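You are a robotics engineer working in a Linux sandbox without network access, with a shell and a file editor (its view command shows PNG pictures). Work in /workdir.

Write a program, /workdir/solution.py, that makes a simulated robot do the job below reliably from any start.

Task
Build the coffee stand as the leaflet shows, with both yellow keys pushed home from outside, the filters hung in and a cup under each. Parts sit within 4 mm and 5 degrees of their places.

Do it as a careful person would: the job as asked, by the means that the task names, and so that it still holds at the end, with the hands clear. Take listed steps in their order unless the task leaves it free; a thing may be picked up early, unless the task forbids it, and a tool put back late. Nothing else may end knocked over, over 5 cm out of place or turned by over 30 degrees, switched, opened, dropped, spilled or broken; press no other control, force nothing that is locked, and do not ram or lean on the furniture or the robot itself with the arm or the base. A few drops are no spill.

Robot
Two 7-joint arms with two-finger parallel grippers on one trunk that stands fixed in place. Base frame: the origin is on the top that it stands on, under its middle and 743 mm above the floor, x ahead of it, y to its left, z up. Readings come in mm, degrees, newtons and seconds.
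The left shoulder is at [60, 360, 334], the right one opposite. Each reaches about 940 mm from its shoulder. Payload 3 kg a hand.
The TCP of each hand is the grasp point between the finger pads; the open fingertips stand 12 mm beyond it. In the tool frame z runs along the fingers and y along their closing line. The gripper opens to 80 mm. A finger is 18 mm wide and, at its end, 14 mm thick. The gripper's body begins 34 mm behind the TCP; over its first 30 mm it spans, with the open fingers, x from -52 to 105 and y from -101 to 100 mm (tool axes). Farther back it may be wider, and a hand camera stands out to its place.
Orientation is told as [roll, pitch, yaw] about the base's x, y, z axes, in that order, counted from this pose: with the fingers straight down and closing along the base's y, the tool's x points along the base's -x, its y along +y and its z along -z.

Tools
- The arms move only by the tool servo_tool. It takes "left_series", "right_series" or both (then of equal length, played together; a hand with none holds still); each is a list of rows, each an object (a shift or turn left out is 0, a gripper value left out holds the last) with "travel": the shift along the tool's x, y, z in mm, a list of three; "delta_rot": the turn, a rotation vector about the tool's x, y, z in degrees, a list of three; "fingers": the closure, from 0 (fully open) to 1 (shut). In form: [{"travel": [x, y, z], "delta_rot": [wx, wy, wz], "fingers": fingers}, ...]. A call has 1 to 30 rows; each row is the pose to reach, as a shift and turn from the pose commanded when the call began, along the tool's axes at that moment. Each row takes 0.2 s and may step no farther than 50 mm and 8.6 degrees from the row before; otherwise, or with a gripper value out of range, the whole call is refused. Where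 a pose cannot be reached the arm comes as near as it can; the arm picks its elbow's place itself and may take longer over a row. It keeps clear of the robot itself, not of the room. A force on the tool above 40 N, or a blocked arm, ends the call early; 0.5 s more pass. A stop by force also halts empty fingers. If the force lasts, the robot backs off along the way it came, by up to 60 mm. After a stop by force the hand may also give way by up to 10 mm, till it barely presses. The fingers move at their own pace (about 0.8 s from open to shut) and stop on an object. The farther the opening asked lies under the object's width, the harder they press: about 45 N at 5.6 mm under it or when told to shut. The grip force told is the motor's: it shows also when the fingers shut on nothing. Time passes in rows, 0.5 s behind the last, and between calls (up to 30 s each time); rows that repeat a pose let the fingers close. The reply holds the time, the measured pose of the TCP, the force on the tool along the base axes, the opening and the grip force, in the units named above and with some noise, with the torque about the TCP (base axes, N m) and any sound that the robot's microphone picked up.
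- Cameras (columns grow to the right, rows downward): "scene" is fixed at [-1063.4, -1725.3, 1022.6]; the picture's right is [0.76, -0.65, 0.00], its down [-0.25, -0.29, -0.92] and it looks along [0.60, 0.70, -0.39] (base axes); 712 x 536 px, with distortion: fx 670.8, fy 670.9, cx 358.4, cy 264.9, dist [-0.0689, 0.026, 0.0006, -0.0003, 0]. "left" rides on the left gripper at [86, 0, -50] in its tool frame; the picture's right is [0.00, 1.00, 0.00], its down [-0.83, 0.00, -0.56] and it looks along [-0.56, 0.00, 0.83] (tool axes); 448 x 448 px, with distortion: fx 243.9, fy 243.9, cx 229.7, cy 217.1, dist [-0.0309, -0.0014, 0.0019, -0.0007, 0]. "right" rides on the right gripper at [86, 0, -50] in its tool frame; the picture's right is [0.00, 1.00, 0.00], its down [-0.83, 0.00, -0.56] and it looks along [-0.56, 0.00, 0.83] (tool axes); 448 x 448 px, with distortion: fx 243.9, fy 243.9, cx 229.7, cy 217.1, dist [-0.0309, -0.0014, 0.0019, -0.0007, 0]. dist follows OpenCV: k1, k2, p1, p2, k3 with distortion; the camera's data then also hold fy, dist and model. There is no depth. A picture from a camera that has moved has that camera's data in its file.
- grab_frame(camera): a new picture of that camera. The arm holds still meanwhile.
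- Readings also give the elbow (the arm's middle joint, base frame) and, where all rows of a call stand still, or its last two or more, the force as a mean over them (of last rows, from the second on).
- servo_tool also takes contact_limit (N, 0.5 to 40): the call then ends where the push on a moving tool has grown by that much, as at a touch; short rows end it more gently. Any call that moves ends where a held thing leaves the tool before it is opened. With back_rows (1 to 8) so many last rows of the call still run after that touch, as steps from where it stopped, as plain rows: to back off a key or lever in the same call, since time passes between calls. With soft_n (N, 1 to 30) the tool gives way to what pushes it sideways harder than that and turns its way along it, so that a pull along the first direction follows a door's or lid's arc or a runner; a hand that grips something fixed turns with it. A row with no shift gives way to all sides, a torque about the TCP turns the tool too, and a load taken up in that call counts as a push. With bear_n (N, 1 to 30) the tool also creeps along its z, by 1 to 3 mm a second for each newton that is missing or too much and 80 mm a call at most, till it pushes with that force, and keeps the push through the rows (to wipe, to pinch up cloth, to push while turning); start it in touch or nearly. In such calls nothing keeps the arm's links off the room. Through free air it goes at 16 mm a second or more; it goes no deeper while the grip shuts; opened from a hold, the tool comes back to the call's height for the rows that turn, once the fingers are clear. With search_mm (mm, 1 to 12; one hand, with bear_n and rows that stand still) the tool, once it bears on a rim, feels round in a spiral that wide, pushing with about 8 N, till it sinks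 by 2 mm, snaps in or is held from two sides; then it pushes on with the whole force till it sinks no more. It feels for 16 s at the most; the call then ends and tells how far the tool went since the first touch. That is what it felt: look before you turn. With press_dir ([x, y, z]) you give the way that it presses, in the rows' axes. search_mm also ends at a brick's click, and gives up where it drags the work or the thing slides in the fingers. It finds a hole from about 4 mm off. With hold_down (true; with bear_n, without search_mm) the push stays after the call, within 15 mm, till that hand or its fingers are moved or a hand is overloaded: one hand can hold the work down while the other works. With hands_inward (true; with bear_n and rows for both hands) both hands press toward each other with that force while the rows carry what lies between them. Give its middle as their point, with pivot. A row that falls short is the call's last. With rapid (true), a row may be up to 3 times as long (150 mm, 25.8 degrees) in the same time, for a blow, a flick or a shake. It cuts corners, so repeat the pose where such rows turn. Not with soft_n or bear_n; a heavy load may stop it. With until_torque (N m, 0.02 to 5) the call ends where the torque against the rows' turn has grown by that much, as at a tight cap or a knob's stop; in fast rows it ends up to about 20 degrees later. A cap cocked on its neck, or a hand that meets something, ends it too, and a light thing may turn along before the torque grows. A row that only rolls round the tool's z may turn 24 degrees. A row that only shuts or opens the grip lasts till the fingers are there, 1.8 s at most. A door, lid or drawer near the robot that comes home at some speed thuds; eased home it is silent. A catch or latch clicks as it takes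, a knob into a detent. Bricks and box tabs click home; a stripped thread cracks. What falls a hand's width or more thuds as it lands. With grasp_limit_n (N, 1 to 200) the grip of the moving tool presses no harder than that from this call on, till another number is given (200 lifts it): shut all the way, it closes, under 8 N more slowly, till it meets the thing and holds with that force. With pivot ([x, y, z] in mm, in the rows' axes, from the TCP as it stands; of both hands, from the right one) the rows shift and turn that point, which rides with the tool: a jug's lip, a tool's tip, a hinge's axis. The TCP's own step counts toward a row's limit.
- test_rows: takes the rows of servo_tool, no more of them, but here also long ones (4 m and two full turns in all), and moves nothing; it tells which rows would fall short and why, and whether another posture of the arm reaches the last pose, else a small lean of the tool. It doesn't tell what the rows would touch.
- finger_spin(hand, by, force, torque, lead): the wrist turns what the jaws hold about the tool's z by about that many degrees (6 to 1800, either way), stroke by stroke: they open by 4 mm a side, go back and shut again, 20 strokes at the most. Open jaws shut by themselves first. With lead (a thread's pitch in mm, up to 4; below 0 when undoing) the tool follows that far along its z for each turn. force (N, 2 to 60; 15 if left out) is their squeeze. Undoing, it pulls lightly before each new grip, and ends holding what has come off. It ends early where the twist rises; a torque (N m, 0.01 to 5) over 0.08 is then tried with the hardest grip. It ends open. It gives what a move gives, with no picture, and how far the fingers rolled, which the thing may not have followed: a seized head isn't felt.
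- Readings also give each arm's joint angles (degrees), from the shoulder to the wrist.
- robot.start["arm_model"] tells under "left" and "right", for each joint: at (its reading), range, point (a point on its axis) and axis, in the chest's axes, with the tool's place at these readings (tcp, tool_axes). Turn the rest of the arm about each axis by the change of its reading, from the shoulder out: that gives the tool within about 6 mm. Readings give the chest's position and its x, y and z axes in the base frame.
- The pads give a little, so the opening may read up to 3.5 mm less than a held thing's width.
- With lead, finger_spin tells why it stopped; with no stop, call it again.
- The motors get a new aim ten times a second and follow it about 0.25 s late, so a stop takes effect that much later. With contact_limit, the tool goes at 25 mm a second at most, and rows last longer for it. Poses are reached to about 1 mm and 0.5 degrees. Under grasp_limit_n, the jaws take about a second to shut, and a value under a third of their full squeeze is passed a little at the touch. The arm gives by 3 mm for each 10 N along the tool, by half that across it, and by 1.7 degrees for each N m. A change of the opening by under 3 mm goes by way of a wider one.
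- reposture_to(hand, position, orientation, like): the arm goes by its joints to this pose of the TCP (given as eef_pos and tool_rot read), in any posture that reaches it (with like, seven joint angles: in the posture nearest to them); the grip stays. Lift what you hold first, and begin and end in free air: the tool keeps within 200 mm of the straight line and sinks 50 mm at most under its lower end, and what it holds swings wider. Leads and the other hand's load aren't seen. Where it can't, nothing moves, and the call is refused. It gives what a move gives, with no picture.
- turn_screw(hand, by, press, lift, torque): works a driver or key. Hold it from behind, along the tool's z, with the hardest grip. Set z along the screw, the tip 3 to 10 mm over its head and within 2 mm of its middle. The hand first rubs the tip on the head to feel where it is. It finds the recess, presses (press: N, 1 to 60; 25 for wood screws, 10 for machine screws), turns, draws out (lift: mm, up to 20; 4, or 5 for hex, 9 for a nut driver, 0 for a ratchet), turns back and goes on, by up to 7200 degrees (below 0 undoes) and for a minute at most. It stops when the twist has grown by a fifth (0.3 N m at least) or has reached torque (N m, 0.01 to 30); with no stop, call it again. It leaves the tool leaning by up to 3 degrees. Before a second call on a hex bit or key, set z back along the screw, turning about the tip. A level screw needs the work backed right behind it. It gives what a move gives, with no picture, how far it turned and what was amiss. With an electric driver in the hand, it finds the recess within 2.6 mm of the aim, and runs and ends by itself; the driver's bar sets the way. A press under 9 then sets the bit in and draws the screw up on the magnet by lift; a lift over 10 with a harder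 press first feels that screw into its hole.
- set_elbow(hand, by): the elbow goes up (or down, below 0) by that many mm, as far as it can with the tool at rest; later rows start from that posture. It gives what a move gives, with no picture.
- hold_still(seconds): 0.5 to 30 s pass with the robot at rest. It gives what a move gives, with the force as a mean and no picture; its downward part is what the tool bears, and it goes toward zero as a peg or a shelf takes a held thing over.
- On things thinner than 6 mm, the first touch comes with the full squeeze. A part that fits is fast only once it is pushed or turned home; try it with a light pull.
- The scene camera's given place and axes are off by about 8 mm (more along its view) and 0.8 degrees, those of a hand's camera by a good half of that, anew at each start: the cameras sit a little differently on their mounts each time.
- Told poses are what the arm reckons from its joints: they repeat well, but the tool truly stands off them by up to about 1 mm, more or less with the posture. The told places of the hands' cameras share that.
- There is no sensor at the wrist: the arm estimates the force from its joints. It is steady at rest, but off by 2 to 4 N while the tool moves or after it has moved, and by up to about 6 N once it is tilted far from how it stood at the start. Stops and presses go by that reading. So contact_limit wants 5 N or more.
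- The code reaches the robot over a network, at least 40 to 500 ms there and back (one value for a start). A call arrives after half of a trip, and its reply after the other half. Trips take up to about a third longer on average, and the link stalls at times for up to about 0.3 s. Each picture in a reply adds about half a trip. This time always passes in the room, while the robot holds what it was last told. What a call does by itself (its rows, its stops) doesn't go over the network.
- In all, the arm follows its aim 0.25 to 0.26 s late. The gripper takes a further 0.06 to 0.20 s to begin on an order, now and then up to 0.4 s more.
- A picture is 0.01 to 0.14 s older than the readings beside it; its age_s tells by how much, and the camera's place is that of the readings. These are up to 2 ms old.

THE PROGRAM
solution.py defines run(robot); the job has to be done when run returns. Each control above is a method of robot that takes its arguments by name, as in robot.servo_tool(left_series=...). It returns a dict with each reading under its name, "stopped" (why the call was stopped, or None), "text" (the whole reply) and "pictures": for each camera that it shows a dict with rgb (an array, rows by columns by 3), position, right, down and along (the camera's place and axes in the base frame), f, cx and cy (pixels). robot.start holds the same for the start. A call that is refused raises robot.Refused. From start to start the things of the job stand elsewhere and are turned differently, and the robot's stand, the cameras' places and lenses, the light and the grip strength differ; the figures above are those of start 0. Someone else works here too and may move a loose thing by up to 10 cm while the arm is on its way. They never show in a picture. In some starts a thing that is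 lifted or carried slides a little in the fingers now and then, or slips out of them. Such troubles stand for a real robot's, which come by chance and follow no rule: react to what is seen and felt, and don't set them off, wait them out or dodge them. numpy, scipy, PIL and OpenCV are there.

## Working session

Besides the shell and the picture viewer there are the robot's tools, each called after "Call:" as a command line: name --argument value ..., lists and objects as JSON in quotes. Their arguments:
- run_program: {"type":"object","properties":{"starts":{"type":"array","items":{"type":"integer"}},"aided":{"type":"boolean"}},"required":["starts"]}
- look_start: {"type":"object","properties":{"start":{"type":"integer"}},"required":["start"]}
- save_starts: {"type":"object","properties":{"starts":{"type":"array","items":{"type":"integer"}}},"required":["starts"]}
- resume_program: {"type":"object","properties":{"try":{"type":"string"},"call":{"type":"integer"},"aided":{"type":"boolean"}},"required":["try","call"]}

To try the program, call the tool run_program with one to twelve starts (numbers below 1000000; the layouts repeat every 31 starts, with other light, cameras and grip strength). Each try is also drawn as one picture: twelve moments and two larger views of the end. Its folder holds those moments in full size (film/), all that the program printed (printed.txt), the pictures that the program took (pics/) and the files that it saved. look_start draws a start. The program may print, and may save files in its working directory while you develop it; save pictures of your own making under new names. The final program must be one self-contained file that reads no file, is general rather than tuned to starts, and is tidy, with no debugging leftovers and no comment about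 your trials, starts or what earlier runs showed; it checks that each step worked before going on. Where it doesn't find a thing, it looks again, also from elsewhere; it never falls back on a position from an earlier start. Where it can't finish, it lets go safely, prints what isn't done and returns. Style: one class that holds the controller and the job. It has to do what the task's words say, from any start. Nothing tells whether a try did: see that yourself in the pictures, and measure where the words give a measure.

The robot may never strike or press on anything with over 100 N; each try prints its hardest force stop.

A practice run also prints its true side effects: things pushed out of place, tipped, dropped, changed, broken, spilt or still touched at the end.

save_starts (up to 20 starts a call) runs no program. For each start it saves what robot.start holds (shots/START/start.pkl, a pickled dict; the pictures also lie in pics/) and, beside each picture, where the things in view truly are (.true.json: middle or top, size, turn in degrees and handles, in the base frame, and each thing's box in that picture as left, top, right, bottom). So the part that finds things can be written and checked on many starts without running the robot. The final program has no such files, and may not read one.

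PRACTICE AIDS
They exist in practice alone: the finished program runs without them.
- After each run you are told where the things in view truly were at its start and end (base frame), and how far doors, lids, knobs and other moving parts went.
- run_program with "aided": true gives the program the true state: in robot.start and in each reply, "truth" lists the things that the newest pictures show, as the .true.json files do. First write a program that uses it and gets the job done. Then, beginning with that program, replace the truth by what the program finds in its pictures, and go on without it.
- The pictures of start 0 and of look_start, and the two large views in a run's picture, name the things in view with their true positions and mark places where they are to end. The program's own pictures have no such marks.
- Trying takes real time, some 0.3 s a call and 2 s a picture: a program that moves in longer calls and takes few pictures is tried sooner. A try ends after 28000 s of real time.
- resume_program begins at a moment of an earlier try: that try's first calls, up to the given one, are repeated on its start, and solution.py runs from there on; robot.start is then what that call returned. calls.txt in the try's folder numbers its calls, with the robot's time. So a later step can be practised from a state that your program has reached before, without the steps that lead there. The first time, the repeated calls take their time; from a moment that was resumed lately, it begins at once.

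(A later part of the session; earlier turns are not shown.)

```bash
cd /workdir; cat src/00_head.py src/10_shapes.py
```

```text
"""Builds the two-cup coffee stand: uprights, cups, filter board, keys, filters.

The parts are found with the hand cameras by fitting their shapes to the pictures. Grasps and
paths are planned against those shapes, joints are closed by feel, and every step is checked.
Lengths are in mm, forces in N; poses are 4 x 4 matrices in the robot's base frame.
"""
import functools
import itertools
from types import SimpleNamespace as Record

import cv2
import numpy as np
from scipy.spatial.transform import Rotation


# ---------------------------------------------------------------------------------- poses

def pose(position=(0, 0, 0), rotation=np.eye(3)):
    matrix = np.eye(4)
    matrix[:3, :3], matrix[:3, 3] = rotation, position
    return matrix


def shift(x=0.0, y=0.0, z=0.0):
    return pose((x, y, z))


def turn(axes, *degrees):
    angles = degrees if len(degrees) > 1 else degrees[0]
    return pose(rotation=Rotation.from_euler(axes, angles, degrees=True).as_matrix())


def twist(step):
    """The pose of a shift step[:3] and a rotation vector step[3:] in radians."""
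    return pose(step[:3], Rotation.from_rotvec(step[3:]).as_matrix())


def inverse(matrix):
    return pose(-matrix[:3, 3] @ matrix[:3, :3], matrix[:3, :3].T)


def carry(matrix, points):
    return np.asarray(points, float) @ matrix[:3, :3].T + matrix[:3, 3]


def moved(matrix, vector):
    return pose(matrix[:3, 3] + vector, matrix[:3, :3])


def gap(first, second):
    """The distance and the angle in degrees between two poses."""
    angle = Rotation.from_matrix(first[:3, :3].T @ second[:3, :3]).magnitude()
    return np.linalg.norm(first[:3, 3] - second[:3, 3]), np.degrees(angle)


def blend(first, second, share):
    spin = Rotation.from_matrix(first[:3, :3].T @ second[:3, :3]).as_rotvec()
    return pose(first[:3, 3] + share * (second[:3, 3] - first[:3, 3]),
                first[:3, :3] @ Rotation.from_rotvec(share * spin).as_matrix())


def heading(matrix, axis=0):
    return np.degrees(np.arctan2(matrix[1, axis], matrix[0, axis]))


def unit(vectors):
    return vectors / np.maximum(np.linalg.norm(vectors, axis=-1, keepdims=True), 1e-9)


def ramp(values, low, high):
    return np.clip((values - low) / (high - low), 0, 1)


def lattice(*axes):
    """Every combination of the values on the axes, one to a row."""
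    return np.stack(np.meshgrid(*axes, indexing='ij'), -1).reshape(-1, len(axes)).astype(float)


# --------------------------------------------------------------------------------- shapes

def box(low, high, frame=np.eye(4)):
    low, high = np.minimum(low, high), np.maximum(low, high)
    return Record(frame=frame @ pose((low + high) / 2), half=(high - low) / 2, profile=None)


def shell(profile, half, frame=np.eye(4)):
    """All within `half` of a line of (radius, height) points that is spun about z."""
    return Record(frame=frame, half=half, profile=np.array(profile, float))


def solid_distance(solid, points):
    """The signed distance to a solid from points that are given one to a column."""
    local = solid.frame[:3, :3].T @ (points - solid.frame[:3, 3:])
    if solid.profile is None:
        over = np.abs(local) - solid.half[:, None]
        return np.sqrt((np.maximum(over, 0) ** 2).sum(0)) + np.minimum(over.max(0), 0)
    out, up = np.diff(solid.profile, axis=0).T[..., None]
    radius, height = np.hypot(local[0], local[1]) - solid.profile[:-1, :1], local[2] - solid.profile[:-1, 1:]
    along = np.clip((radius * out + height * up) / (out ** 2 + up ** 2), 0, 1)
    return np.sqrt(((radius - along * out) ** 2 + (height - along * up) ** 2).min(0)) - solid.half


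def shape_distance(body, points):
    """The signed distance from points, given in a shape's frame, to that shape."""
    points = np.ascontiguousarray(points.T)
    distance = np.min([solid_distance(solid, points) for solid in body.solids], axis=0)
    for hole in body.holes:
        distance = np.maximum(distance, -solid_distance(hole, points))
    return distance


def corners(solid):
    signs = lattice(*[(-1, 1)] * 3)
    if solid.profile is None:
        return carry(solid.frame, signs * solid.half)
    radius, heights = solid.profile[:, 0].max(), solid.profile[:, 1]
    half = np.array([radius, radius, np.ptp(heights) / 2]) + solid.half
    return carry(solid.frame, signs * half + [0, 0, (heights.min() + heights.max()) / 2])


def ring(x, radius, z):
    angles = np.linspace(0, 2 * np.pi, 49)
    return np.c_[x + radius * np.cos(angles), radius * np.sin(angles), np.full(49, z)]


def frame_line(x, half_x, half_y, z):
    return [(x + a * half_x, b * half_y, z) for a, b in ((1, 1), (-1, 1), (-1, -1), (1, -1), (1, 1))]


def resample(line, step):
    """Evenly spaced points on a line through corners, and its direction at each."""
    line = np.array(line, float)
    reach = np.r_[0, np.cumsum(np.linalg.norm(np.diff(line, axis=0), axis=1))]
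    places = np.arange(step / 2, reach[-1], step)
    piece = np.searchsorted(reach, places) - 1
    directions = unit(np.diff(line, axis=0))[piece]
    return line[piece] + directions * (places - reach[piece])[:, None], directions


def shape(solids, holes=(), lines=(), tubes=(), spun=None):
    """A body with what pictures show of it: sharp edges, round bars and a profile spun about z."""
    hull = np.vstack([corners(solid) for solid in solids])
    samples = [(*resample(line, 0.5), 0) for line in lines]
    samples += [(*resample(line, 0.5), side * radius) for line, radius in tubes for side in (-1, 1)]
    samples = samples or [(hull, hull, 0)]
    return Record(solids=solids, holes=holes, low=hull.min(0), high=hull.max(0),
                  points=np.vstack([s[0] for s in samples]),
                  directions=np.vstack([s[1] for s in samples]),
                  radii=np.vstack([np.full((len(s[0]), 1), s[2]) for s in samples]),
                  spun=spun and resample(spun, 0.5))


def outline(body, eye):
    """Points and directions of a shape's edges as seen from an eye in the shape's frame."""
    points = [body.points + body.radii * unit(np.cross(body.directions, body.points - eye))]
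    directions = [body.directions]
    if body.spun:
        profile, slope = body.spun
        cosine = (profile[:, 0] - slope[:, 0] / slope[:, 1] * (profile[:, 1] - eye[2])) / np.hypot(*eye[:2])
        seen = np.abs(cosine) < 0.9
        for side in (-1, 1):
            angle = np.arctan2(eye[1], eye[0]) + side * np.arccos(cosine[seen])
            around = np.c_[np.cos(angle), np.sin(angle), np.ones(len(angle))]
            points.append(around * profile[seen][:, [0, 0, 1]])
            directions.append(around * slope[seen][:, [0, 0, 1]])
    return np.vstack(points), np.vstack(directions)


SIDES = (-1, 1)
MORTISE_X, SEAT_X = 125.0, 52.0         # from the stand's middle to an upright and to a cup
BASE_TOP, SEAT_Z, TENON = 30.0, 27.0, 20.0
SHOULDER_Z, BOARD_TOP = 200.0, 214.0    # the filter board's underside and top in the stand
ALONG_X = turn('y', 90)                 # spins a profile about x instead of z
SHEET = turn('y', -58)                  # the leaflet's face: x up the sheet, z out of it
BAG = [(30.8, -1), (29, -15), (26.5, -35), (21, -55), (17.3, -70), (10.7, -79), (3, -85.3)]
GRIP_X, GRIP_Z, GRIP_RADIUS = (60.0, 106.0), 8.7, 6.9   # the green grip of a filter


def base_shape():
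    mortises = [box((s * MORTISE_X - 7.5, -18.5, 9), (s * MORTISE_X + 7.5, 18.5, 40)) for s in SIDES]
    seats = [shell([(0, SEAT_Z + 5), (26, SEAT_Z + 5)], 5, shift(s * SEAT_X)) for s in SIDES]
    lines = [frame_line(0, 155, 65, BASE_TOP)]
    lines += [frame_line(s * MORTISE_X, 7.5, 18.5, BASE_TOP) for s in SIDES]
    return shape([box((-155, -65, 0), (155, 65, BASE_TOP))], mortises + seats, lines)


def board_shape():
    holes = [box((s * MORTISE_X - 7.5, -16.5, -9), (s * MORTISE_X + 7.5, 16.5, 23)) for s in SIDES]
    holes += [shell([(0, -9), (0, 23)], 34, shift(s * SEAT_X)) for s in SIDES]
    lines = [frame_line(0, 155, 50, 14)] + [ring(s * SEAT_X, 34, 14) for s in SIDES]
    lines += [frame_line(s * MORTISE_X, 7.5, 16.5, 14) for s in SIDES]
    return shape([box((-155, -50, 0), (155, 50, 14))], holes, lines)


def upright_shape():
    """Lying flat, x runs from its foot to its head, and z through its thickness."""
    solids = [box((0, -18, -7), (20, 18, 7)), box((20, -25, -7), (190, 25, 7)),
              box((190, -16, -7), (228, 16, 7))]
    half = [(3, 18), (20, 18), (20, 25), (190, 25), (190, 16), (222, 16)]
    lines = [[(x, s * y, z) for x, y in half] for s in SIDES for z in (-7, 7)]
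    lines += [frame_line(209, 5, 5.5, z) for z in (-7, 7)]
    lines += [[(x, -14, s * z), (x, 14, s * z)] for x, z in ((0, 6), (228, 5.5)) for s in SIDES]
    return shape(solids, [box((204, -5.5, -9), (214, 5.5, 9))], lines)


def key_shape():
    """The origin lies under the head's front; x runs along the shank to the tip."""
    solids = [box((-20, -8, 0), (0, 8, 22)), box((0, -5, 0), (24, 5, 9)), box((24, -4, 0), (34, 4, 7))]
    lines = [frame_line(-10, 10, 8, 22), [(34, -3, 6), (34, 3, 6)]]
    lines += [[(1, s * 5, 9), (24, s * 5, 9), (34, s * 3, 6)] for s in SIDES]
    lines += [[(x, s * 8, 3), (x, s * 8, 20)] for x in (-20, 0) for s in SIDES]
    return shape(solids, (), lines)


def cup_shape():
    """The handle points along x."""
    handle = [(29, 0, 49), (43, 0, 47.5), (46.5, 0, 42.5), (46.5, 0, 27), (41, 0, 20.5), (29, 0, 17)]
    solids = [shell([(0, 1.5), (24, 1.5), (26.2, 4), (26.2, 56.3)], 1.5), box((27, -2.5, 16), (48.5, 2.5, 50))]
    tubes = [(ring(0, 26.7, 56.3), 1.5), (handle, 2.8)]
    return shape(solids, (), [ring(0, 26, 1.5), ring(0, 24.3, 5)], tubes, [(27.7, 8), (27.7, 52)])


def filter_shape():
    """The origin is the middle of the rim's underside; the handle points along x."""
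    near, far = GRIP_X
    solids = [shell([(r - 1.5, z + 0.5) for r, z in BAG] + [(0, -84)], 1.5),
              shell([(32, 2.5), (37.5, 2.5)], 2.5),
              shell([(0, 41), (0, near)], 1.5, shift(z=5) @ ALONG_X),
              shell([(0, near + 7.5), (0, far - 7)], GRIP_RADIUS, shift(z=GRIP_Z) @ ALONG_X)]
    tubes = [(ring(0, 37.5, 2.5), 2.5), (ring(0, 32, 2.5), 2.5),
             ([(near + 3, 0, GRIP_Z), (far - 5, 0, GRIP_Z)], GRIP_RADIUS)]
    tubes += [([(x, -2 * y, GRIP_Z - 2 * z), (x, 2 * y, GRIP_Z + 2 * z)], 6.5)
              for x in (near + 6.5, far - 6.5) for y, z in ((1, 0), (0, 1))]
    return shape(solids, (), (), tubes, BAG)


def rack_shape():
    solids = [box((-110, -45, 88), (110, 45, 100)), box((-110, -50, 0), (110, 50, 12))]
    solids += [box((s * 110, -45, 0), (s * 98, 45, 100)) for s in SIDES]
    holes = [shell([(0, 80), (0, 110)], 34, shift(s * SEAT_X)) for s in SIDES]
    lines = [frame_line(0, 110, 45, 100)] + [ring(s * SEAT_X, 34, 100) for s in SIDES]
    return shape(solids, holes, lines)


def leaflet_shape():
    """The origin is the middle of the sheet's lower edge; x points away from the reader."""
    solids = [box((0, -212, -8), (313, 212, 0), SHEET), box((0, -212, 0), (200, 212, 6)),
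              box((25, -212, 0), (200, 212, 35)), box((95, -212, 0), (200, 212, 145))]
    return shape(solids, (), [carry(SHEET, frame_line(156, 156, 210, 0))])


def trunk_shape():
    """What stands fixed on the table: the camera mast and the feet of both arms."""
    solids = [shell([(0, 0), (0, 55)], 52, shift(-25)), box((-140, -35, 55), (32, 35, 105)),
              shell([(0, 90), (0, 900)], 26, shift(-5) @ turn('y', -9))]
    for side in SIDES:
        solids += [box((-102, side * 266, 0), (70, side * 454, 80)),
                   shell([(0, 0), (0, 85)], 72, shift(56, side * 360)),
                   shell([(0, 100), (0, 330)], 60, shift(60, side * 360))]
    return shape(solids)


def hand_solids(opening):
    """The gripper with its camera, in the tool frame."""
    solids = [box((-20, -103, -100), (20, 103, -34)), box((-53, -17, -83), (-20, 17, -44)),
              box((-13, -14, -26), (13, 14, 2), shift(86, 0, -50) @ turn('y', -34)),
              box((0, -5, -5), (65, 5, 5), shift(25, 0, -98) @ turn('y', -24))]
    for side in SIDES:
        face = side * opening / 2
        solids += [box((-9, face, -5), (9, face + side * 14, 12)),
                   box((-9.5, face + side * 9, -14), (9.5, face + side * 20, -5)),
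                   box((-10.5, face + side * 14, -34), (10.5, face + side * 27, -14))]
    return solids


def surface(body, step):
    """Points about `step` apart on a shape's surface."""
    points = lattice(*[np.linspace(low, high, int((high - low) / step) + 2) for low, high in zip(body.low, body.high)])
    points = points[np.abs(shape_distance(body, points)) < 0.6 * step]
    for _ in range(2):
        slope = [shape_distance(body, points + d) - shape_distance(body, points - d) for d in 0.1 * np.eye(3)]
        points = points - unit(np.transpose(slope)) * shape_distance(body, points)[:, None]
    return points


@functools.cache
def hand_balls(opening):
    """The hand up to the wrist as points in the tool frame, with the room that each needs."""
    balls = [(x, y, -88, 17) for x in (-17, 17) for y in (-30, 0, 30)]
    balls += [(0, 0, z, 48) for z in (-145, -175, -205, -235, -255)]
    balls += [(-r, s * r, z, 27) for r in (32, 50) for z in (-130, -142) for s in SIDES]
    balls += [(0, s * 55, -122, 22) for s in SIDES]
    for i, solid in enumerate(hand_solids(opening)):
        points = surface(shape([solid]), 11 if i < 4 else 6)
        balls += list(np.c_[points, np.full(len(points), 2.5 if i < 4 else 0)])
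    return np.array(balls)


@functools.cache
def load_points(kind):
    return surface(SHAPES[kind], dict(key=6, cup=8, filter=8, leaflet=25, trunk=25).get(kind, 11))


def pad_edges(opening):
    """The edges of both dark finger pads, with the direction that leads off the pad."""
    edges = []
    for side in SIDES:
        inner, outer = side * (opening / 2 + 3), side * (opening / 2 + 8.5)
        edges += [([(9, inner, 12), (9, outer, 12)], (0, 0, 1)),
                  ([(9, outer, 11), (9, outer, -4)], (0, side, 0)),
                  ([(8, outer, -5), (-8, outer, -5)], (0, side, 0)),
                  ([(-9, outer, -5), (-9, inner, -5)], (-1, 0, 0))]
    samples = [(*resample(line, 1.5), away) for line, away in edges]
    return (np.vstack([s[0] for s in samples]), np.vstack([s[1] for s in samples]),
            np.vstack([np.tile(s[2], (len(s[0]), 1)) for s in samples]))


SHAPES = dict(base=base_shape(), board=board_shape(), upright=upright_shape(), key=key_shape(),
              cup=cup_shape(), filter=filter_shape(), rack=rack_shape(), leaflet=leaflet_shape(),
              trunk=trunk_shape())


def part(kind, placed):
    """A thing in the room; `seat` tells its place in the stand once it is there."""
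    return Record(kind=kind, pose=placed, seat=None, in_hand=None, match=0.0, seen=0)


def points_of(thing):
    return carry(thing.pose, load_points(thing.kind))


def distance_to(things, points, reach):
    """The signed distance from each point to the nearest thing, or `reach` where that is less."""
    reach = np.broadcast_to(reach, len(points)).astype(float)
    nearest = reach.copy()
    if not len(points):
        return nearest
    points = np.ascontiguousarray(points.T)
    low, high = points.min(1) - reach.max(), points.max(1) + reach.max()
    for thing in things:
        body, spin = SHAPES[thing.kind], thing.pose[:3, :3]
        centre, half = (body.low + body.high) / 2, (body.high - body.low) / 2
        middle, extent = carry(thing.pose, centre), np.abs(spin) @ half
        if (middle + extent < low).any() or (middle - extent > high).any():
            continue
        local = spin.T @ (points - middle[:, None])
        near = np.flatnonzero((np.abs(local) - half[:, None]).max(0) < np.maximum(nearest, 0))
        if len(near):
            nearest[near] = np.minimum(nearest[near], shape_distance(body, local[:, near].T + centre))
    return nearest
```

```bash
cd /workdir; cat src/15_grasps.py src/20_class.py
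```

```text
# --------------------------------------------------------------------------------- grasps

DOWN = turn('y', 180)       # the tool at roll, pitch and yaw zero


def grasp(frame, width, cost, opening=None, seats=True):
    """A way to hold a thing: the tool's pose in the thing's frame, and the width between the pads.

    With `seats` false, it serves only to move the thing about the table.
    """
    return Record(pose=frame, width=width, cost=cost, opening=opening or min(width + 24, 80), seats=seats)


def from_above(x, tilts, floor=0.0):
    """Tool poses that close across x with the fingertips just over the floor, leaning along x."""
    for tilt, yaw in itertools.product(tilts, (0, 180)):
        height = floor + 1.8 + 12 * np.cos(np.radians(tilt)) + 9 * np.sin(np.radians(abs(tilt)))
        yield shift(x, 0, height) @ turn('y', tilt) @ turn('z', yaw) @ DOWN, tilt, yaw


def bridge_grasps(floor, width, tilts):
    """The fingers go into the two round holes and take the bridge between them."""
    return [grasp(turn('z', 90) @ frame, width, abs(tilt) / 40, 60) for frame, tilt, _ in from_above(0, tilts, floor)]


def upright_grasps(_):
    """A lean toward the head, with the camera toward the foot, shows the tenon best."""
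    return [grasp(frame, 50 if x < 190 else 32, abs(x - 90) / 60 + abs(tilt - 32) / 60 + 0.6 * (yaw > 0))
            for x in (32, 60, 90, 115, 140, 165, 204, 219)
            for frame, tilt, yaw in from_above(x, (-45, -35, -20, 0, 12, 24, 34, 45), floor=-7)]


def cup_grasps(_):
    around = [grasp(turn('z', yaw) @ shift(z=42) @ turn('y', tilt) @ DOWN, 55.5, abs(tilt) / 40)
              for yaw in range(0, 360, 10) for tilt in (0, -15, 15, -30, 30)]
    by_wall = [grasp(turn('z', yaw) @ shift(0, 26.5 * side, 50) @ DOWN, 3, 1.5, 24, False)
               for yaw in range(0, 360, 15) for side in SIDES]
    return around + by_wall


def key_grasps(_):
    """Across the head, or end to end where the key only has to be moved."""
    across = [grasp(frame, 16, abs(tilt) / 40 + 0.3 * (yaw == 0), 34)
              for frame, tilt, yaw in from_above(-12, (0, -15, 15, -30, 30, -45))]
    return across + [grasp(shift(7) @ turn('z', 90) @ frame, 54, 1 + abs(tilt) / 40, 74, False)
                     for frame, tilt, _ in from_above(0, (0, -20, 20, -35, 35))]


def filter_grasps(up):
    """By the green grip from all sides that aren't far from `up`, else by the top of the ring."""
    upmost, around = np.degrees(np.arctan2(-up[1], up[2])), np.degrees(np.arctan2(up[1], up[0]))
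    by_grip = [grasp(shift(x, 0, GRIP_Z) @ turn('x', upmost + roll) @ turn('y', tilt) @ turn('z', yaw) @ DOWN
                     @ shift(z=-depth), 13.5, abs(tilt) / 60 + abs(x - 76) / 40 + depth / 8, 30)
               for x in (76, 92) for roll in (0, -7, 7, -14, 14, -22, 22, -32, 32, -45, 45) for depth in (3, 6.5)
               for tilt in (-35, -20, -10, 0, 10, 20, 35) for yaw in (0, 180)]
    by_ring = [grasp(turn('z', around + off) @ shift(44, 0, 2.5) @ turn('yz', 90, 0) @ turn('z', yaw) @ DOWN,
                     5, 2.5, 22, False) for off in range(-60, 61, 15) for yaw in (90, -90)]
    return by_grip + by_ring


GRASPS = dict(upright=upright_grasps, cup=cup_grasps, key=key_grasps, filter=filter_grasps,
              board=lambda _: bridge_grasps(0, 38, (0, -12, 12, -24, 24)),
              rack=lambda _: bridge_grasps(80, 38, (0, -15, 15, -30, 30, -42, 42)),
              base=lambda _: bridge_grasps(SEAT_Z - 1, 43, (0, -12, 12, -24, 24)))


def spot(placed, way, cost=0.0, place=None, side=None, final=False, after=None):
    """A goal: a pose and the way to it as offsets. One in the stand has a `place` and a `side` in it."""
    return Record(pose=placed, way=way, cost=cost, place=place, side=side, final=final,
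                  after=placed if after is None else after)


def sides_of(kind):
    return SIDES[:LOOKS[kind].count]


def lying(kind, turned=np.eye(4), settled=None, cost=0.0):
    """How a thing is put on the table, and how it lies `after` it is let go."""
    placed = turned @ pose(-(SHAPES[kind].low + SHAPES[kind].high) / 2)
    placed[2, 3] -= carry(placed, load_points(kind))[:, 2].min()
    if settled is None:
        return Record(pose=placed, after=placed, cost=cost)
    after = lying(kind, settled).pose
    tip = [0, 0, SHAPES[kind].low[2]]
    return Record(pose=placed, after=moved(after, (carry(placed, tip) - carry(after, tip)) * [1, 1, 0]), cost=cost)


LYING = {kind: [lying(kind)] for kind in ('upright', 'cup', 'board', 'key', 'rack')}
LYING['filter'] = [lying('filter', turn('xy', s * roll, dip), turn('xy', s * 71.4, 20), cost)
                   for roll, dip, cost in ((71.4, 20, 0), (71.4, 20, 0), (55, 12, 0.6), (40, 6, 1.2)) for s in SIDES]
HANDS = ('left', 'right')
MOUNT = pose((86, 0, -50), Rotation.from_matrix(
    [[0, -0.8268, -0.5625], [1, 0, 0], [0, -0.5625, 0.8268]]).as_matrix())   # a hand's camera
FLAT = np.array([1.0, 1, 0, 0, 0, 1])               # how a thing on a level top is free to move
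HELD = np.array([1, 0.04, 1, 0.03, 1, 0.03])        # and how one between the pads is
FREE = np.ones(6)
REST = np.radians([0, 0, 0, 120, 0, 60, -20])       # the posture that the arms are drawn to
PARKED = np.radians([-55, -28, 0, 128, 0, 80, -20])  # an arm that waits, turned outward
EASE = np.array([0.3, 0.6, 1.0, 0.3, 0.7, 0.5, 0.1])  # how strongly each joint is drawn to it
POSTURE_SEEDS = np.radians([[0, 0, 0, 120, 0, 60, 50], [0, 0, 0, 120, 0, 60, -140],
                            [-45, 20, 60, 120, -60, 70, -45], [45, 20, -60, 120, 60, 70, -45]])
HOVER = 90.0                                        # from this far the hand comes in to a grasp
ASIDE = dict(key=3, cup=3, filter=3, board=3.5, upright=4, rack=6)   # the cost of putting a thing aside
DETOUR = 3.0                                        # the cost of one more move
ASKEW = (180, 160, 200, 140, 220, 25, -25, 45, -45)    # turns at which a filter may hang for a while
STEPS = ('base', 'upright', 'cup', 'board', 'key', 'filter')        # the leaflet's order
TABLE = ((-50, 850), (-830, 560))                   # the spans of x and y in which things are sought


def looks(count, colour, least, top=0, rest=0, band=15, yaws=(0,), freedom=FLAT):
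    """How a kind of thing is found: by its colour at height `top`, lying with its origin at `rest`."""
    return Record(count=count, colour=colour, least=least, top=top, rest=rest, band=band, yaws=yaws,
                  freedom=freedom)


LOOKS = dict(base=looks(1, 'wood', 0.4, 30, yaws=range(0, 180, 3)),
             board=looks(1, 'wood', 0.4, 14, yaws=range(0, 180, 3)),
             rack=looks(1, 'tan', 0.3, 100, yaws=range(0, 180, 4)),
             leaflet=looks(1, 'white', 0.4, 3, band=25, yaws=range(0, 180, 3)),
             cup=looks(2, 'white', 0.45, 57, band=10),
             upright=looks(2, 'wood', 0.4, 14, rest=7, yaws=range(0, 180, 4)),
             filter=looks(2, 'green', 0.55, freedom=FREE),
             key=looks(2, 'yellow', 0.6))
KEY_RESTS = [np.eye(4)] + [shift(0, 9 * s, 8) @ turn('x', 90 * s) for s in SIDES]


Setback = RuntimeError      # a step went wrong, and has to be tried anew


class CoffeeStand:
    """The controller for both arms, and the job."""
    chatty = False  #DEV

    def __init__(self, robot):
        self.robot = robot
        self.state = robot.start
        self.things = [part('trunk', np.eye(4))]
        self.mount = {hand: MOUNT for hand in HANDS}
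        self.table_tint = {}
        self.arms = {hand: self.arm_model(hand) for hand in HANDS}
        self.held = {hand: None for hand in HANDS}
        self.failures = []
        self.top = np.zeros((0, 2))     # points well within the table's top
        self.site = None                # where the base is still to go
        self.rack_home = None           # where the rack is to go back to
        self.front = np.array([-1.0, -0.01, 0])
        self.chance = np.random.default_rng(0)
```

```bash
cd /workdir; cat src/30_fit.py src/40_find.py
```

```text
    # ------------------------------------------------------------------------- pictures

    def tool(self, hand):
        return pose(self.state[hand + '_eef_pos']) @ turn('xyz', *self.state[hand + '_tool_rot']) @ DOWN

    def make_view(self, hand, picture):
        rgb = np.ascontiguousarray(picture['rgb'])
        shade = cv2.cvtColor(rgb.astype(np.float32), cv2.COLOR_RGB2YCrCb) * np.float32([1, 2.5, 2.5])
        shade *= 100 / max(float(np.median(shade[:280, :, 0])), 30)
        return Record(hand=hand, tool=self.tool(hand), opening=self.state[hand + '_opening'], rgb=rgb,
                      shade=cv2.GaussianBlur(shade, (0, 0), 0.6), wobble=np.zeros(6), free=None, colours=None,
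                      focal=np.array([picture['f'], picture.get('fy', picture['f'])]),
                      centre=np.array([picture['cx'], picture['cy']]),
                      lens=np.array(picture.get('dist', np.zeros(5)), float))

    def camera(self, view):
        return view.tool @ self.mount[view.hand] @ twist(view.wobble)

    @staticmethod
    def pixels(view, local):
        """Where points, given in the camera's frame, show in the picture."""
        x, y = np.clip(local[:, :2] / np.maximum(local[:, 2:], 1), -2, 2).T
        k1, k2, p1, p2, k3 = view.lens
        square = x * x + y * y
        scale = 1 + square * (k1 + square * (k2 + square * k3))
        bent = np.c_[x * scale + 2 * p1 * x * y + p2 * (square + 2 * x * x),
                     y * scale + 2 * p2 * x * y + p1 * (square + 2 * y * y)]
        return np.where(local[:, 2:] > 1, bent * view.focal + view.centre, -1e4)

    def project(self, view, points):
        return self.pixels(view, carry(inverse(self.camera(view)), points))

    def rays(self, view, pixels):
        matrix = np.r_[np.c_[np.diag(view.focal), view.centre], [[0, 0, 1]]]
        flat = cv2.undistortPoints(np.array(pixels, float).reshape(-1, 1, 2), matrix, view.lens)[:, 0]
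        return unit(np.c_[flat, np.ones(len(flat))]) @ self.camera(view)[:3, :3].T

    @staticmethod
    def sample(image, pixels):
        """The picture's values at pixels of any array shape."""
        flat = pixels.reshape(-1, 2).astype(np.float32)
        grid = np.resize(flat, (len(flat) // 1024 + 1, 1024, 2))
        values = cv2.remap(image, grid, None, cv2.INTER_LINEAR)
        return values.reshape(-1, *image.shape[2:])[:len(flat)].reshape(*pixels.shape[:-1], *image.shape[2:])

    def in_picture(self, view, pixels):
        """Which pixels lie within the picture and clear of the gripper."""
        if view.free is None:
            view.free = np.zeros(view.rgb.shape[:2], np.uint8)
            view.free[4:-4, 4:-4] = 1
            body, _, _, _, *fingers = hand_solids(view.opening)
            pieces = [corners(box((-20, y, -50), (20, y + 30, -33))) for y in range(-105, 105, 30)]
            pieces += [np.r_[corners(a), corners(b)] for a, b in zip(fingers, fingers[1:])
                       if a.frame[1, 3] * b.frame[1, 3] > 0]
            for piece in pieces:
                spots = self.pixels(view, carry(inverse(self.mount[view.hand]), piece))
                hull = cv2.convexHull(spots.round().astype(np.int32))
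                cv2.fillConvexPoly(view.free, hull, 0)
                cv2.polylines(view.free, [hull], True, 0, 9)
        column, row = np.clip(pixels.round().astype(int), 0, np.array(view.free.shape[::-1]) - 1).T
        return view.free[row, column] > 0

    def in_sight(self, view, points, things):
        """Which points are neither out of the picture nor behind one of the things."""
        seen = self.in_picture(view, self.project(view, points))
        rays = self.camera(view)[:3, 3] - points[seen]
        steps = np.r_[1.5, 3, 5, 7, np.arange(10, 60, 4), np.arange(60, 330, 7)]
        within = steps < np.linalg.norm(rays, axis=1)[:, None] - 10
        probes = points[seen][:, None] + unit(rays)[:, None] * steps[:, None]
        hit = np.zeros(within.shape, bool)
        limit = np.broadcast_to(np.where(steps < 10, -0.4, np.where(steps < 60, 0.0, 1.5)), within.shape)
        hit[within] = distance_to(things, probes[within], 2.0) < limit[within]
        seen[seen] = ~hit.any(1)
        return seen

    # -------------------------------------------------------------- fitting shapes to edges

    def visible_edges(self, thing, view, others):
        """A thing's edge points and directions, in its own frame, a few pixels apart in a view."""
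        eye = carry(inverse(thing.pose), self.camera(view)[:3, 3])
        points, directions = outline(SHAPES[thing.kind], eye)
        spacing = 0.5 * view.focal[0] / np.linalg.norm(points - eye, axis=1)
        apart = 5 if thing.kind in ('base', 'board', 'rack', 'leaflet') else 3
        keep = np.diff(np.cumsum(spacing) // apart, prepend=0) > 0
        points, directions = points[keep], directions[keep]
        lengthwise = np.abs((unit(points - eye) * directions).sum(1)) > 0.93
        seen = self.in_sight(view, carry(thing.pose, points), [thing] + others) & ~lengthwise
        return points[seen], directions[seen]

    def edge_profiles(self, view, local, directions, reach):
        """The picture's slope across each modelled edge, and how a shift in space moves that edge."""
        spots = self.pixels(view, local)
        along = unit(self.pixels(view, local + 0.5 * directions) - spots)
        across = along[:, ::-1] * [1, -1]
        steps = np.arange(-reach - 1, reach + 1.01, 0.5)
        grid = (spots[:, None, None] + steps[:, None, None] * across[:, None, None]
                + np.array([-1.2, 0, 1.2])[:, None] * along[:, None, None])
        profile = self.sample(view.shade, grid).mean(2)
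        gradient = np.c_[across, -(across * local[:, :2]).sum(1) / local[:, 2]] * view.focal[0] / local[:, 2:]
        return np.linalg.norm(profile[:, 2:] - profile[:, :-2], axis=2), gradient

    def match_edges(self, view, local, directions, reach):
        """How far across each modelled edge the picture's edge lies, with weight and gradient."""
        slope, gradient = self.edge_profiles(view, local, directions, reach)
        before, middle, after = slope[:, :-2], slope[:, 1:-1], slope[:, 2:]
        steps = np.arange(-reach, reach + 0.01, 0.5)
        peaks = (middle >= after) & (middle > before)
        best = np.arange(len(local)), np.argmax(peaks * middle * np.exp(-0.5 * (steps / reach) ** 2), 1)
        bend = np.maximum(2 * middle[best] - before[best] - after[best], 1e-6)
        error = np.where(peaks[best], steps[best[1]] + 0.25 * (after[best] - before[best]) / bend, 0)
        return error, peaks[best] * ramp(middle[best], 2, 10), gradient

    def pivot(self, thing):
        """The frame in which a thing's freedom is told: the tool that holds it, else its middle."""
        holder = self.holder(thing)
        return self.tool(holder) if holder else pose(carry(thing.pose, SHAPES[thing.kind].points.mean(0)))

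    def holder(self, thing):
        return next((hand for hand in HANDS if self.held[hand] is thing), None)

    @staticmethod
    def leverage(pivot, camera, local, gradient):
        """How shifts and turns in the pivot's frame move edges that are given in a camera's frame."""
        between = inverse(pivot) @ camera
        push = gradient @ between[:3, :3].T
        return np.c_[push, np.cross(carry(between, local), push)]

    def snap(self, thing, views, freedom, spread):
        """Tries many small moves of a thing, some `spread` mm wide, and makes the one that fits best."""
        body, pivot, reach, profiles, rows = SHAPES[thing.kind], self.pivot(thing), 14, [], []
        for view in views:
            points, directions = self.visible_edges(thing, view, self.besides(thing))
            if len(points):
                camera = self.camera(view)
                seen_at = inverse(camera) @ thing.pose
                local = carry(seen_at, points)
                slope, gradient = self.edge_profiles(view, local, directions @ seen_at[:3, :3].T, reach)
                peaks = (slope[:, 1:-1] >= slope[:, 2:]) & (slope[:, 1:-1] > slope[:, :-2])
                profiles.append(peaks * ramp(slope[:, 1:-1], 2, 16))
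                rows.append(self.leverage(pivot, camera, local, gradient))
        if not rows:
            return
        profiles, rows = np.vstack(profiles).astype(np.float32), np.vstack(rows)
        scale = freedom * np.repeat([1, 1 / np.linalg.norm(body.points.std(0))], 3)
        chance, best = np.random.default_rng(0), np.zeros((1, 6))
        for share, blur in ((0.6, 2.5), (0.35, 2), (0.2, 1.5), (0.1, 1.5), (0.05, 1.5)):
            smooth = cv2.GaussianBlur(profiles, (13, 1), blur)
            smooth[:, [0, -1]] = 0
            steps = np.r_[best, best[chance.integers(len(best), size=600)]
                          + chance.normal(0, share * spread, (600, 6)) * scale]
            columns = np.clip(2 * (steps @ rows.T + reach) + 0.5, 0, 4 * reach).astype(int)
            best = steps[np.argsort(-smooth[np.arange(len(rows)), columns].sum(1))[:8]]
        thing.pose = pivot @ twist(best[0]) @ inverse(pivot) @ thing.pose

    def refit(self, thing, views, freedom, spread=8):
        """Finds a thing's exact pose from a rough one."""
        self.snap(thing, views, freedom, spread)
        self.snap(thing, views, freedom, spread / 2)
        self.fit([thing], views, freedom, (2, 2, 2))

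    def besides(self, *things):
        return [other for other in self.things if all(other is not thing for thing in things)]

    def fit(self, things, views, freedom=FLAT, reaches=(6, 4, 3, 2, 2), calibrate=False):
        """Moves the things till their edges lie on those in the views, and rates the result.

        `freedom` tells, from 0 to 1, how free each shift and turn is. With `calibrate`, the mounts
        of the cameras are fitted too, with the finger pads as marks that are fixed to the tool.
        """
        count = len(things)
        total = 6 * (count + 2 + len(views))
        stiffness = np.r_[np.tile(np.repeat([0.02, 5.0], 3) / (freedom + 1e-6) ** 2, count),
                          np.tile([0.01] * 3 + [1e4] * 3 if calibrate else [1e12] * 6, 2),
                          np.tile([3.0] * 3 + [4e5] * 3 if len(views) > 1 else [1e12] * 6, len(views))]
        pivots, gone = [self.pivot(thing) for thing in things], np.zeros(total)
        for stage, reach in enumerate(reaches):
            if stage % 3 == 0:
                edges = {(i, k): self.visible_edges(thing, view, self.besides(thing))
                         for i, view in enumerate(views) for k, thing in enumerate(things)}
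            normal, pull, tally = np.diag(stiffness), -stiffness * gone, np.zeros((count, 2))
            for i, view in enumerate(views):
                camera = self.camera(view)
                mount_at = 6 * (count + HANDS.index(view.hand)) + np.arange(6)
                targets = [(k, inverse(camera) @ thing.pose, *edges[i, k]) for k, thing in enumerate(things)]
                if calibrate:
                    targets.append((None, inverse(self.mount[view.hand]), *pad_edges(view.opening)[:2]))
                for k, seen_at, points, directions in targets:
                    if not len(points):
                        continue
                    local = carry(seen_at, points)
                    error, strength, gradient = self.match_edges(view, local, directions @ seen_at[:3, :3].T, reach)
                    weight = strength / (1 + (error / (0.15 + reach / 4)) ** 2)
                    rows, at = -np.c_[gradient, np.cross(local, gradient)], mount_at
                    if k is not None:
                        rows = np.c_[rows, rows, self.leverage(pivots[k], camera, local, gradient)]
                        at = np.r_[at, 6 * (count + 2 + i) + np.arange(6), 6 * k + np.arange(6)]
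                        tally[k] += (strength * (np.abs(error) < np.maximum(1, 220 / local[:, 2]))).sum(), len(error)
                    normal[np.ix_(at, at)] += rows.T @ (rows * weight[:, None])
                    pull[at] += rows.T @ (weight * error)
            steps = np.linalg.solve(normal, pull).reshape(-1, 6)
            gone += steps.ravel()
            for thing, pivot, step, (matched, seen) in zip(things, pivots, steps, tally):
                thing.pose = pivot @ twist(step) @ inverse(pivot) @ thing.pose
                thing.match, thing.seen = matched / (seen + 15), seen
            for hand, step in zip(HANDS, steps[count:]):
                self.mount[hand] = self.mount[hand] @ twist(step * calibrate)
            for view, step in zip(views, steps[count + 2:]):
                view.wobble = view.wobble + step
        self.last_wobble = [v.wobble for v in views]  #DEV
        for view in views:
            view.wobble = np.zeros(6)

    def find_pads(self, hand, views):
        """Sets a camera's place on its hand from where the finger pads show."""
        dark = np.log(np.median([cv2.GaussianBlur(v.rgb.max(2), (0, 0), 1) for v in views], axis=0) + 5)
        points, _, away = pad_edges(views[0].opening)
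        outside, inside = (carry(inverse(MOUNT), points + s * away) for s in (1.2, -1.2))
        offset = np.zeros(3)
        for spread, step in (((16, 16, 26), 2.0), ((2, 2, 4), 0.5)):
            grid = np.array(list(itertools.product(*[np.arange(-s, s + 0.1, step) for s in spread]))) + offset
            off, on = (self.sample(dark.astype(np.float32), self.pixels(
                views[0], (side - grid[:, None]).reshape(-1, 3))).reshape(len(grid), -1)
                for side in (outside, inside))
            offset = grid[np.argmax(np.clip(off - on, -0.5, 0.5).mean(1))]
        self.mount[hand] = MOUNT @ pose(offset)


    # ------------------------------------------------------------------ finding the things

    @staticmethod
    def tint(view):
        """Each pixel's redness, blueness and brightness, as logarithms."""
        logs = np.log(cv2.GaussianBlur(view.rgb.astype(np.float32), (0, 0), 1) + 4)
        return np.dstack([logs[..., 0] - logs[..., 1], logs[..., 2] - logs[..., 1], logs[..., 1]])

    def learn_table(self, hand, views):
        """Notes how the table looks to a camera, which tells the camera's colour cast."""
        top = lattice(np.arange(130, 560, 10), np.arange(-650, 400, 10), [0])
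        spots = [self.project(view, top) for view in views]
        self.table_tint[hand] = np.median(np.vstack(
            [self.sample(self.tint(v), s[self.in_picture(v, s)]) for v, s in zip(views, spots)]), axis=0)

    def colour(self, view, name):
        """How much each pixel has the named colour, from 0 to 1."""
        if view.colours is None:
            red, blue, light = np.moveaxis(self.tint(view) - self.table_tint[view.hand], 2, 0)
            glare = ramp(view.rgb[..., :2].min(2).astype(np.float32), 215, 245)
            yellow = ramp(-blue + 0.25 * glare, 0.35, 0.5) * ramp(red + 0.15 * glare, -0.1, -0.02)
            wood = ramp(red + 0.6 * blue, 0.06, 0.16)
            view.colours = dict(
                wood=wood, yellow=yellow * ramp(light, -0.6, -0.3) * (1 - wood),
                tan=ramp(red - blue, 0.14, 0.26) * (1 - wood) * (1 - yellow),
                white=ramp(blue - red, 0.06, 0.14) * ramp(light, -0.8, -0.4) * ramp(red, -0.3, -0.2),
                green=ramp(-red, 0.18, 0.3) * ramp(-blue, -0.15, -0.05),
                plain=ramp(-np.hypot(red, blue), -0.18, -0.12))
        return view.colours[name]

    def colour_at(self, name, points, views, steepness=4):
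        """That colour's share at points of the room, over the views, and how well they are seen."""
        total, weight = np.zeros(len(points)), np.zeros(len(points))
        for view in views:
            spots = self.project(view, points)
            seen = np.flatnonzero(self.in_picture(view, spots))
            steep = unit(self.camera(view)[:3, 3] - points[seen])[:, 2] ** steepness + 0.02
            total[seen] += steep * self.sample(self.colour(view, name), spots[seen])
            weight[seen] += steep
        return total / np.maximum(weight, 1e-6), weight

    def flat_guesses(self, kind, views, area, level=0.0):
        """Poses in an area at which a level thing's outline best matches its colour from above."""
        looks, body, cell = LOOKS[kind], SHAPES[kind], 3.0
        middle = (body.low + body.high) / 2 * [1, 1, 0]
        radius = int(np.linalg.norm(body.high[:2] - middle[:2]) / cell) + 7
        xs, ys = (np.arange(low - radius * cell, high + radius * cell, cell) for low, high in area)
        share, _ = self.colour_at(looks.colour, lattice(xs, ys, [level + looks.top]), views)
        chart = share.reshape(len(xs), len(ys)).astype(np.float32)
        if looks.colour == 'white':     # the robot is white too
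            chart[xs < 135] = 0
        steps = np.arange(-radius, radius + 1) * cell
        depth = shape_distance(body, lattice(steps, steps, [looks.top - 1 - looks.rest]) + middle)
        inside, outside = (depth < 0) & (depth > -looks.band), (depth > 3) & (depth < 3 + looks.band)
        pattern = (inside / inside.sum() - outside / outside.sum()).reshape(len(steps), -1).astype(np.float32)
        scores = np.array([cv2.matchTemplate(chart, cv2.warpAffine(
            pattern, cv2.getRotationMatrix2D((radius, radius), float(yaw), 1), pattern.shape), cv2.TM_CCORR)
            for yaw in looks.yaws])
        best, apart = scores.max(0), max(10, int(min(body.high[:2] - middle[:2]) / cell))
        for _ in range(12):
            i, j = np.unravel_index(np.argmax(best), best.shape)
            if best[i, j] < 0.12:
                break
            yield (shift(xs[i + radius], ys[j + radius], level + looks.rest)
                   @ turn('z', looks.yaws[np.argmax(scores[:, i, j])]) @ pose(-middle))
            best[max(i - apart, 0):i + apart + 1, max(j - apart, 0):j + apart + 1] = 0

    def spots(self, name, views, area):
        """Places over an area at which several views show a small patch of the named colour."""
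        patches, rays = [], []
        for view in views:
            mask = (self.colour(view, name) > 0.5).astype(np.uint8)
            _, labels, stats, centres = cv2.connectedComponentsWithStats(mask)
            small = (stats[:, 4] >= 12) & (stats[:, 4] < 5000) & self.in_picture(view, np.nan_to_num(centres))
            for i in np.flatnonzero(small):
                left, top, width, height, size = stats[i]
                small[i] = mask[max(top - 12, 0):top + height + 12, max(left - 12, 0):left + width + 12].sum() < 2 * size
            patch = small[labels].astype(np.float32)
            patches.append(0.6 * cv2.GaussianBlur(patch, (0, 0), 1.5) + 0.8 * cv2.GaussianBlur(patch, (0, 0), 5))
            if small.any():
                rays += [(self.camera(view)[:3, 3], ray) for ray in self.rays(view, centres[small]) if ray[2] < -0.3]
        if not rays:
            return []
        heights = np.arange(2, 250, 2.0)
        points = np.vstack([eye + np.outer((heights - eye[2]) / ray[2], ray) for eye, ray in rays])
        support, doubt = np.zeros(len(points)), np.zeros(len(points))
        for view, patch in zip(views, patches):
            pixels = self.project(view, points)
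            seen, value = self.in_picture(view, pixels), self.sample(patch, pixels)
            support, doubt = support + seen * value, doubt + seen * (1 - value)
        within = np.all([(points[:, i] > low) & (points[:, i] < high) for i, (low, high) in enumerate(area)], axis=0)
        score = np.where(within & (support > 1.25), support - 0.25 * doubt, -np.inf).reshape(len(rays), -1)
        eyes, ways = np.array(rays).transpose(1, 0, 2)
        across = np.eye(3) - ways[:, :, None] * ways[:, None]
        places = []
        while len(places) < 7 and score.max() > -1:
            ray, step = np.unravel_index(np.argmax(score), score.shape)
            place = points[ray * len(heights) + step]
            for reach in (12, 6, 4, 4):
                misses = (across @ (eyes - place)[..., None])[..., 0]
                weight = 1 / (1 + (np.linalg.norm(misses, axis=1) / reach) ** 4)
                place = place + np.linalg.solve(np.tensordot(weight, across, 1) + 0.01 * np.eye(3), weight @ misses)
            score[ray], score[np.linalg.norm(misses, axis=1) < 14] = -np.inf, -np.inf
            if all(np.linalg.norm(place - other) > 15 for other in places):
                places.append(place)
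        return places

    def colour_rating(self, name, poses, inside, outside, views):
        """How well each pose puts some points on a colour and others off it."""
        poses = np.array(poses)
        points = np.r_[inside, outside] @ poses[:, :3, :3].transpose(0, 2, 1) + poses[:, None, :3, 3]
        share = self.colour_at(name, points.reshape(-1, 3), views, 0)[0].reshape(len(poses), -1)
        return share[:, :len(inside)].mean(1) - share[:, len(inside):].mean(1)

    def edge_rating(self, kind, poses, views):
        """How well each pose puts a shape's edges near edges in the views."""
        ratings = np.zeros(len(poses))
        for view, (i, placed) in itertools.product(views, enumerate(poses)):
            seen_at = inverse(self.camera(view)) @ placed
            points, directions = (each[::8] for each in outline(SHAPES[kind], inverse(seen_at)[:3, 3]))
            local = carry(seen_at, points)
            seen = self.in_picture(view, self.pixels(view, local))
            if seen.any():
                error, strength, _ = self.match_edges(view, local[seen], directions[seen] @ seen_at[:3, :3].T, 3)
                ratings[i] += (strength * np.exp(-(error / 2) ** 2) - 0.25).sum()
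        return ratings

    def key_guesses(self, place, views):
        """Poses of a key near a yellow spot, standing or lying on what is there."""
        level = min((0, 14, BASE_TOP, 100, BOARD_TOP), key=lambda top: abs(place[2] - 11 - top))
        probes = lattice(np.arange(-27, 42, 4), np.arange(-14, 15, 4), np.arange(2, 29, 4))
        depth = shape_distance(SHAPES['key'], probes)
        guesses = []
        for rest in KEY_RESTS:
            poses = [shift(place[0] + x, place[1] + y, level) @ spin @ rest
                     for spin in (turn('z', yaw) for yaw in range(0, 360, 15))
                     for x, y in lattice(*[(-8, -4, 0, 4, 8)] * 2)]
            ratings = self.colour_rating('yellow', poses, probes[depth < -1][::2],
                                         probes[(depth > 4) & (depth < 7)][::5], views)
            if ratings.max() > 0.2:
                guesses.append(poses[np.argmax(ratings)])
        return guesses

    def filter_guesses(self, place, views):
        """Poses of a filter whose grip is at a green spot."""
        inside, outside = lattice(np.arange(-21, 22, 7), [-4.5, 4.5], [-4.5, 4.5]), lattice([-33, 33], [0], [0])
        poses = [pose(place) @ turn('yz', rise, yaw) for rise in range(-80, 81, 16) for yaw in range(0, 180, 12)]
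        chance = np.random.default_rng(0)
        for spread in (6, 4, 2, 1, 0):
            ratings = self.colour_rating('green', poses, inside, outside, views)
            grip = poses[np.argmax(ratings)]
            poses = [grip] + [grip @ twist(step) for step in chance.normal(0, spread, (150, 6)) * [1.5, .6, .6, 0, .04, .04]]
        if ratings.max() < 0.3:
            return []
        poses = [grip @ turn('xz', roll, end) @ shift(-np.mean(GRIP_X), 0, -GRIP_Z)
                 for end in (0, 180) for roll in range(0, 360, 10)]
        poses = [p for p in poses if carry(p, np.r_[ring(0, 40, 3), [(0, 0, -85)]])[:, 2].min() > -18
                 and (p[2, 2] > -0.5 or p[2, 3] < 60)]
        ratings, guesses = self.edge_rating('filter', poses, views), []
        for i in np.argsort(-ratings):
            if len(guesses) < 3 and all(gap(poses[i], other)[1] > 15 for other in guesses):
                guesses.append(poses[i])
        return guesses

    def best_views(self, point, views, count=5):
        """The views that show a point from nearest and steepest."""
        seeing = [v for v in views if self.in_picture(v, self.project(v, point[None]))[0]]
        offsets = [self.camera(v)[:3, 3] - point for v in seeing]
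        return [seeing[i] for i in np.argsort([o @ o / max(o[2], 1) for o in offsets])[:count]]

    def guesses(self, kind, views, area):
        """Yields, for each place where such a thing may be, the views of it and its likely poses."""
        if kind in ('key', 'filter'):
            for place in self.spots(LOOKS[kind].colour, views, area):
                near = self.best_views(place, views)
                yield near, (self.key_guesses if kind == 'key' else self.filter_guesses)(place, near)
            return
        for guess in self.flat_guesses(kind, views, area):
            near, poses = self.best_views(self.middle(part(kind, guess)), views), [guess]
            if kind == 'upright':
                poses.append(guess @ shift(228) @ turn('z', 180))
            elif kind == 'leaflet':
                poses.append(guess @ shift(200) @ turn('z', 180))
            elif kind == 'cup':
                cup = part(kind, guess)
                self.snap(cup, near, FLAT * (np.arange(6) < 3), 8)
                poses = [cup.pose @ turn('z', yaw) for yaw in range(0, 360, 8)]
                poses = [poses[i] for i in np.argsort(-self.edge_rating(kind, poses, near))[:2]]
            yield near, poses

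    @staticmethod
    def middle(thing):
        body = SHAPES[thing.kind]
        return carry(thing.pose, (body.low + body.high) / 2)

    def overlaps(self, thing, others):
        """Whether a thing would stand inside one of the others, or is one of them seen again."""
        edges = carry(thing.pose, SHAPES[thing.kind].points[::6])
        edges += 2 * unit(self.middle(thing) - edges) - [0, 0, 1]
        return ((distance_to(others, edges, 5) < -0.5).mean() > 0.2 or edges[:, 2].min() < -15
                or any(np.linalg.norm(self.middle(t) - self.middle(thing)) < 18
                       for t in others if t.kind == thing.kind))

    def detect(self, kind, views, wanted, area=TABLE):
        """Up to so many things of a kind that the views show and that aren't known yet, best first."""
        found = []
        for near, poses in self.guesses(kind, views, area):
            tries = [t for t in (part(kind, p) for p in poses) if not self.overlaps(t, self.things + found)]
            for thing in tries:
                self.refit(thing, near, LOOKS[kind].freedom)
            if self.chatty: print('   ', kind, [(self.middle(t).round(), round(heading(t.pose)), round(float(t.match), 2), int(t.seen)) for t in tries])  #DEV
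            tries = [t for t in tries if t.match > LOOKS[kind].least and not self.overlaps(t, self.things + found)]
            found += sorted(tries, key=lambda t: -t.match)[:1]
            if sum(t.match > LOOKS[kind].least + 0.2 for t in found) >= wanted:
                break
        return sorted(found, key=lambda t: -t.match)[:wanted]

    def missing(self, kind):
        return LOOKS[kind].count - sum(thing.kind == kind for thing in self.things)

    def take_stock(self, views):
        """Calibrates the cameras on the first views, and finds the things in them."""
        for hand in HANDS:
            own = [view for view in views if view.hand == hand]
            self.find_pads(hand, own)
            self.learn_table(hand, own)
        for kind in LOOKS:
            self.things += self.detect(kind, views, self.missing(kind))
            if kind == 'rack':
                self.fit(self.things[1:], views, reaches=(6, 4, 3, 2, 2, 2), calibrate=True)
```

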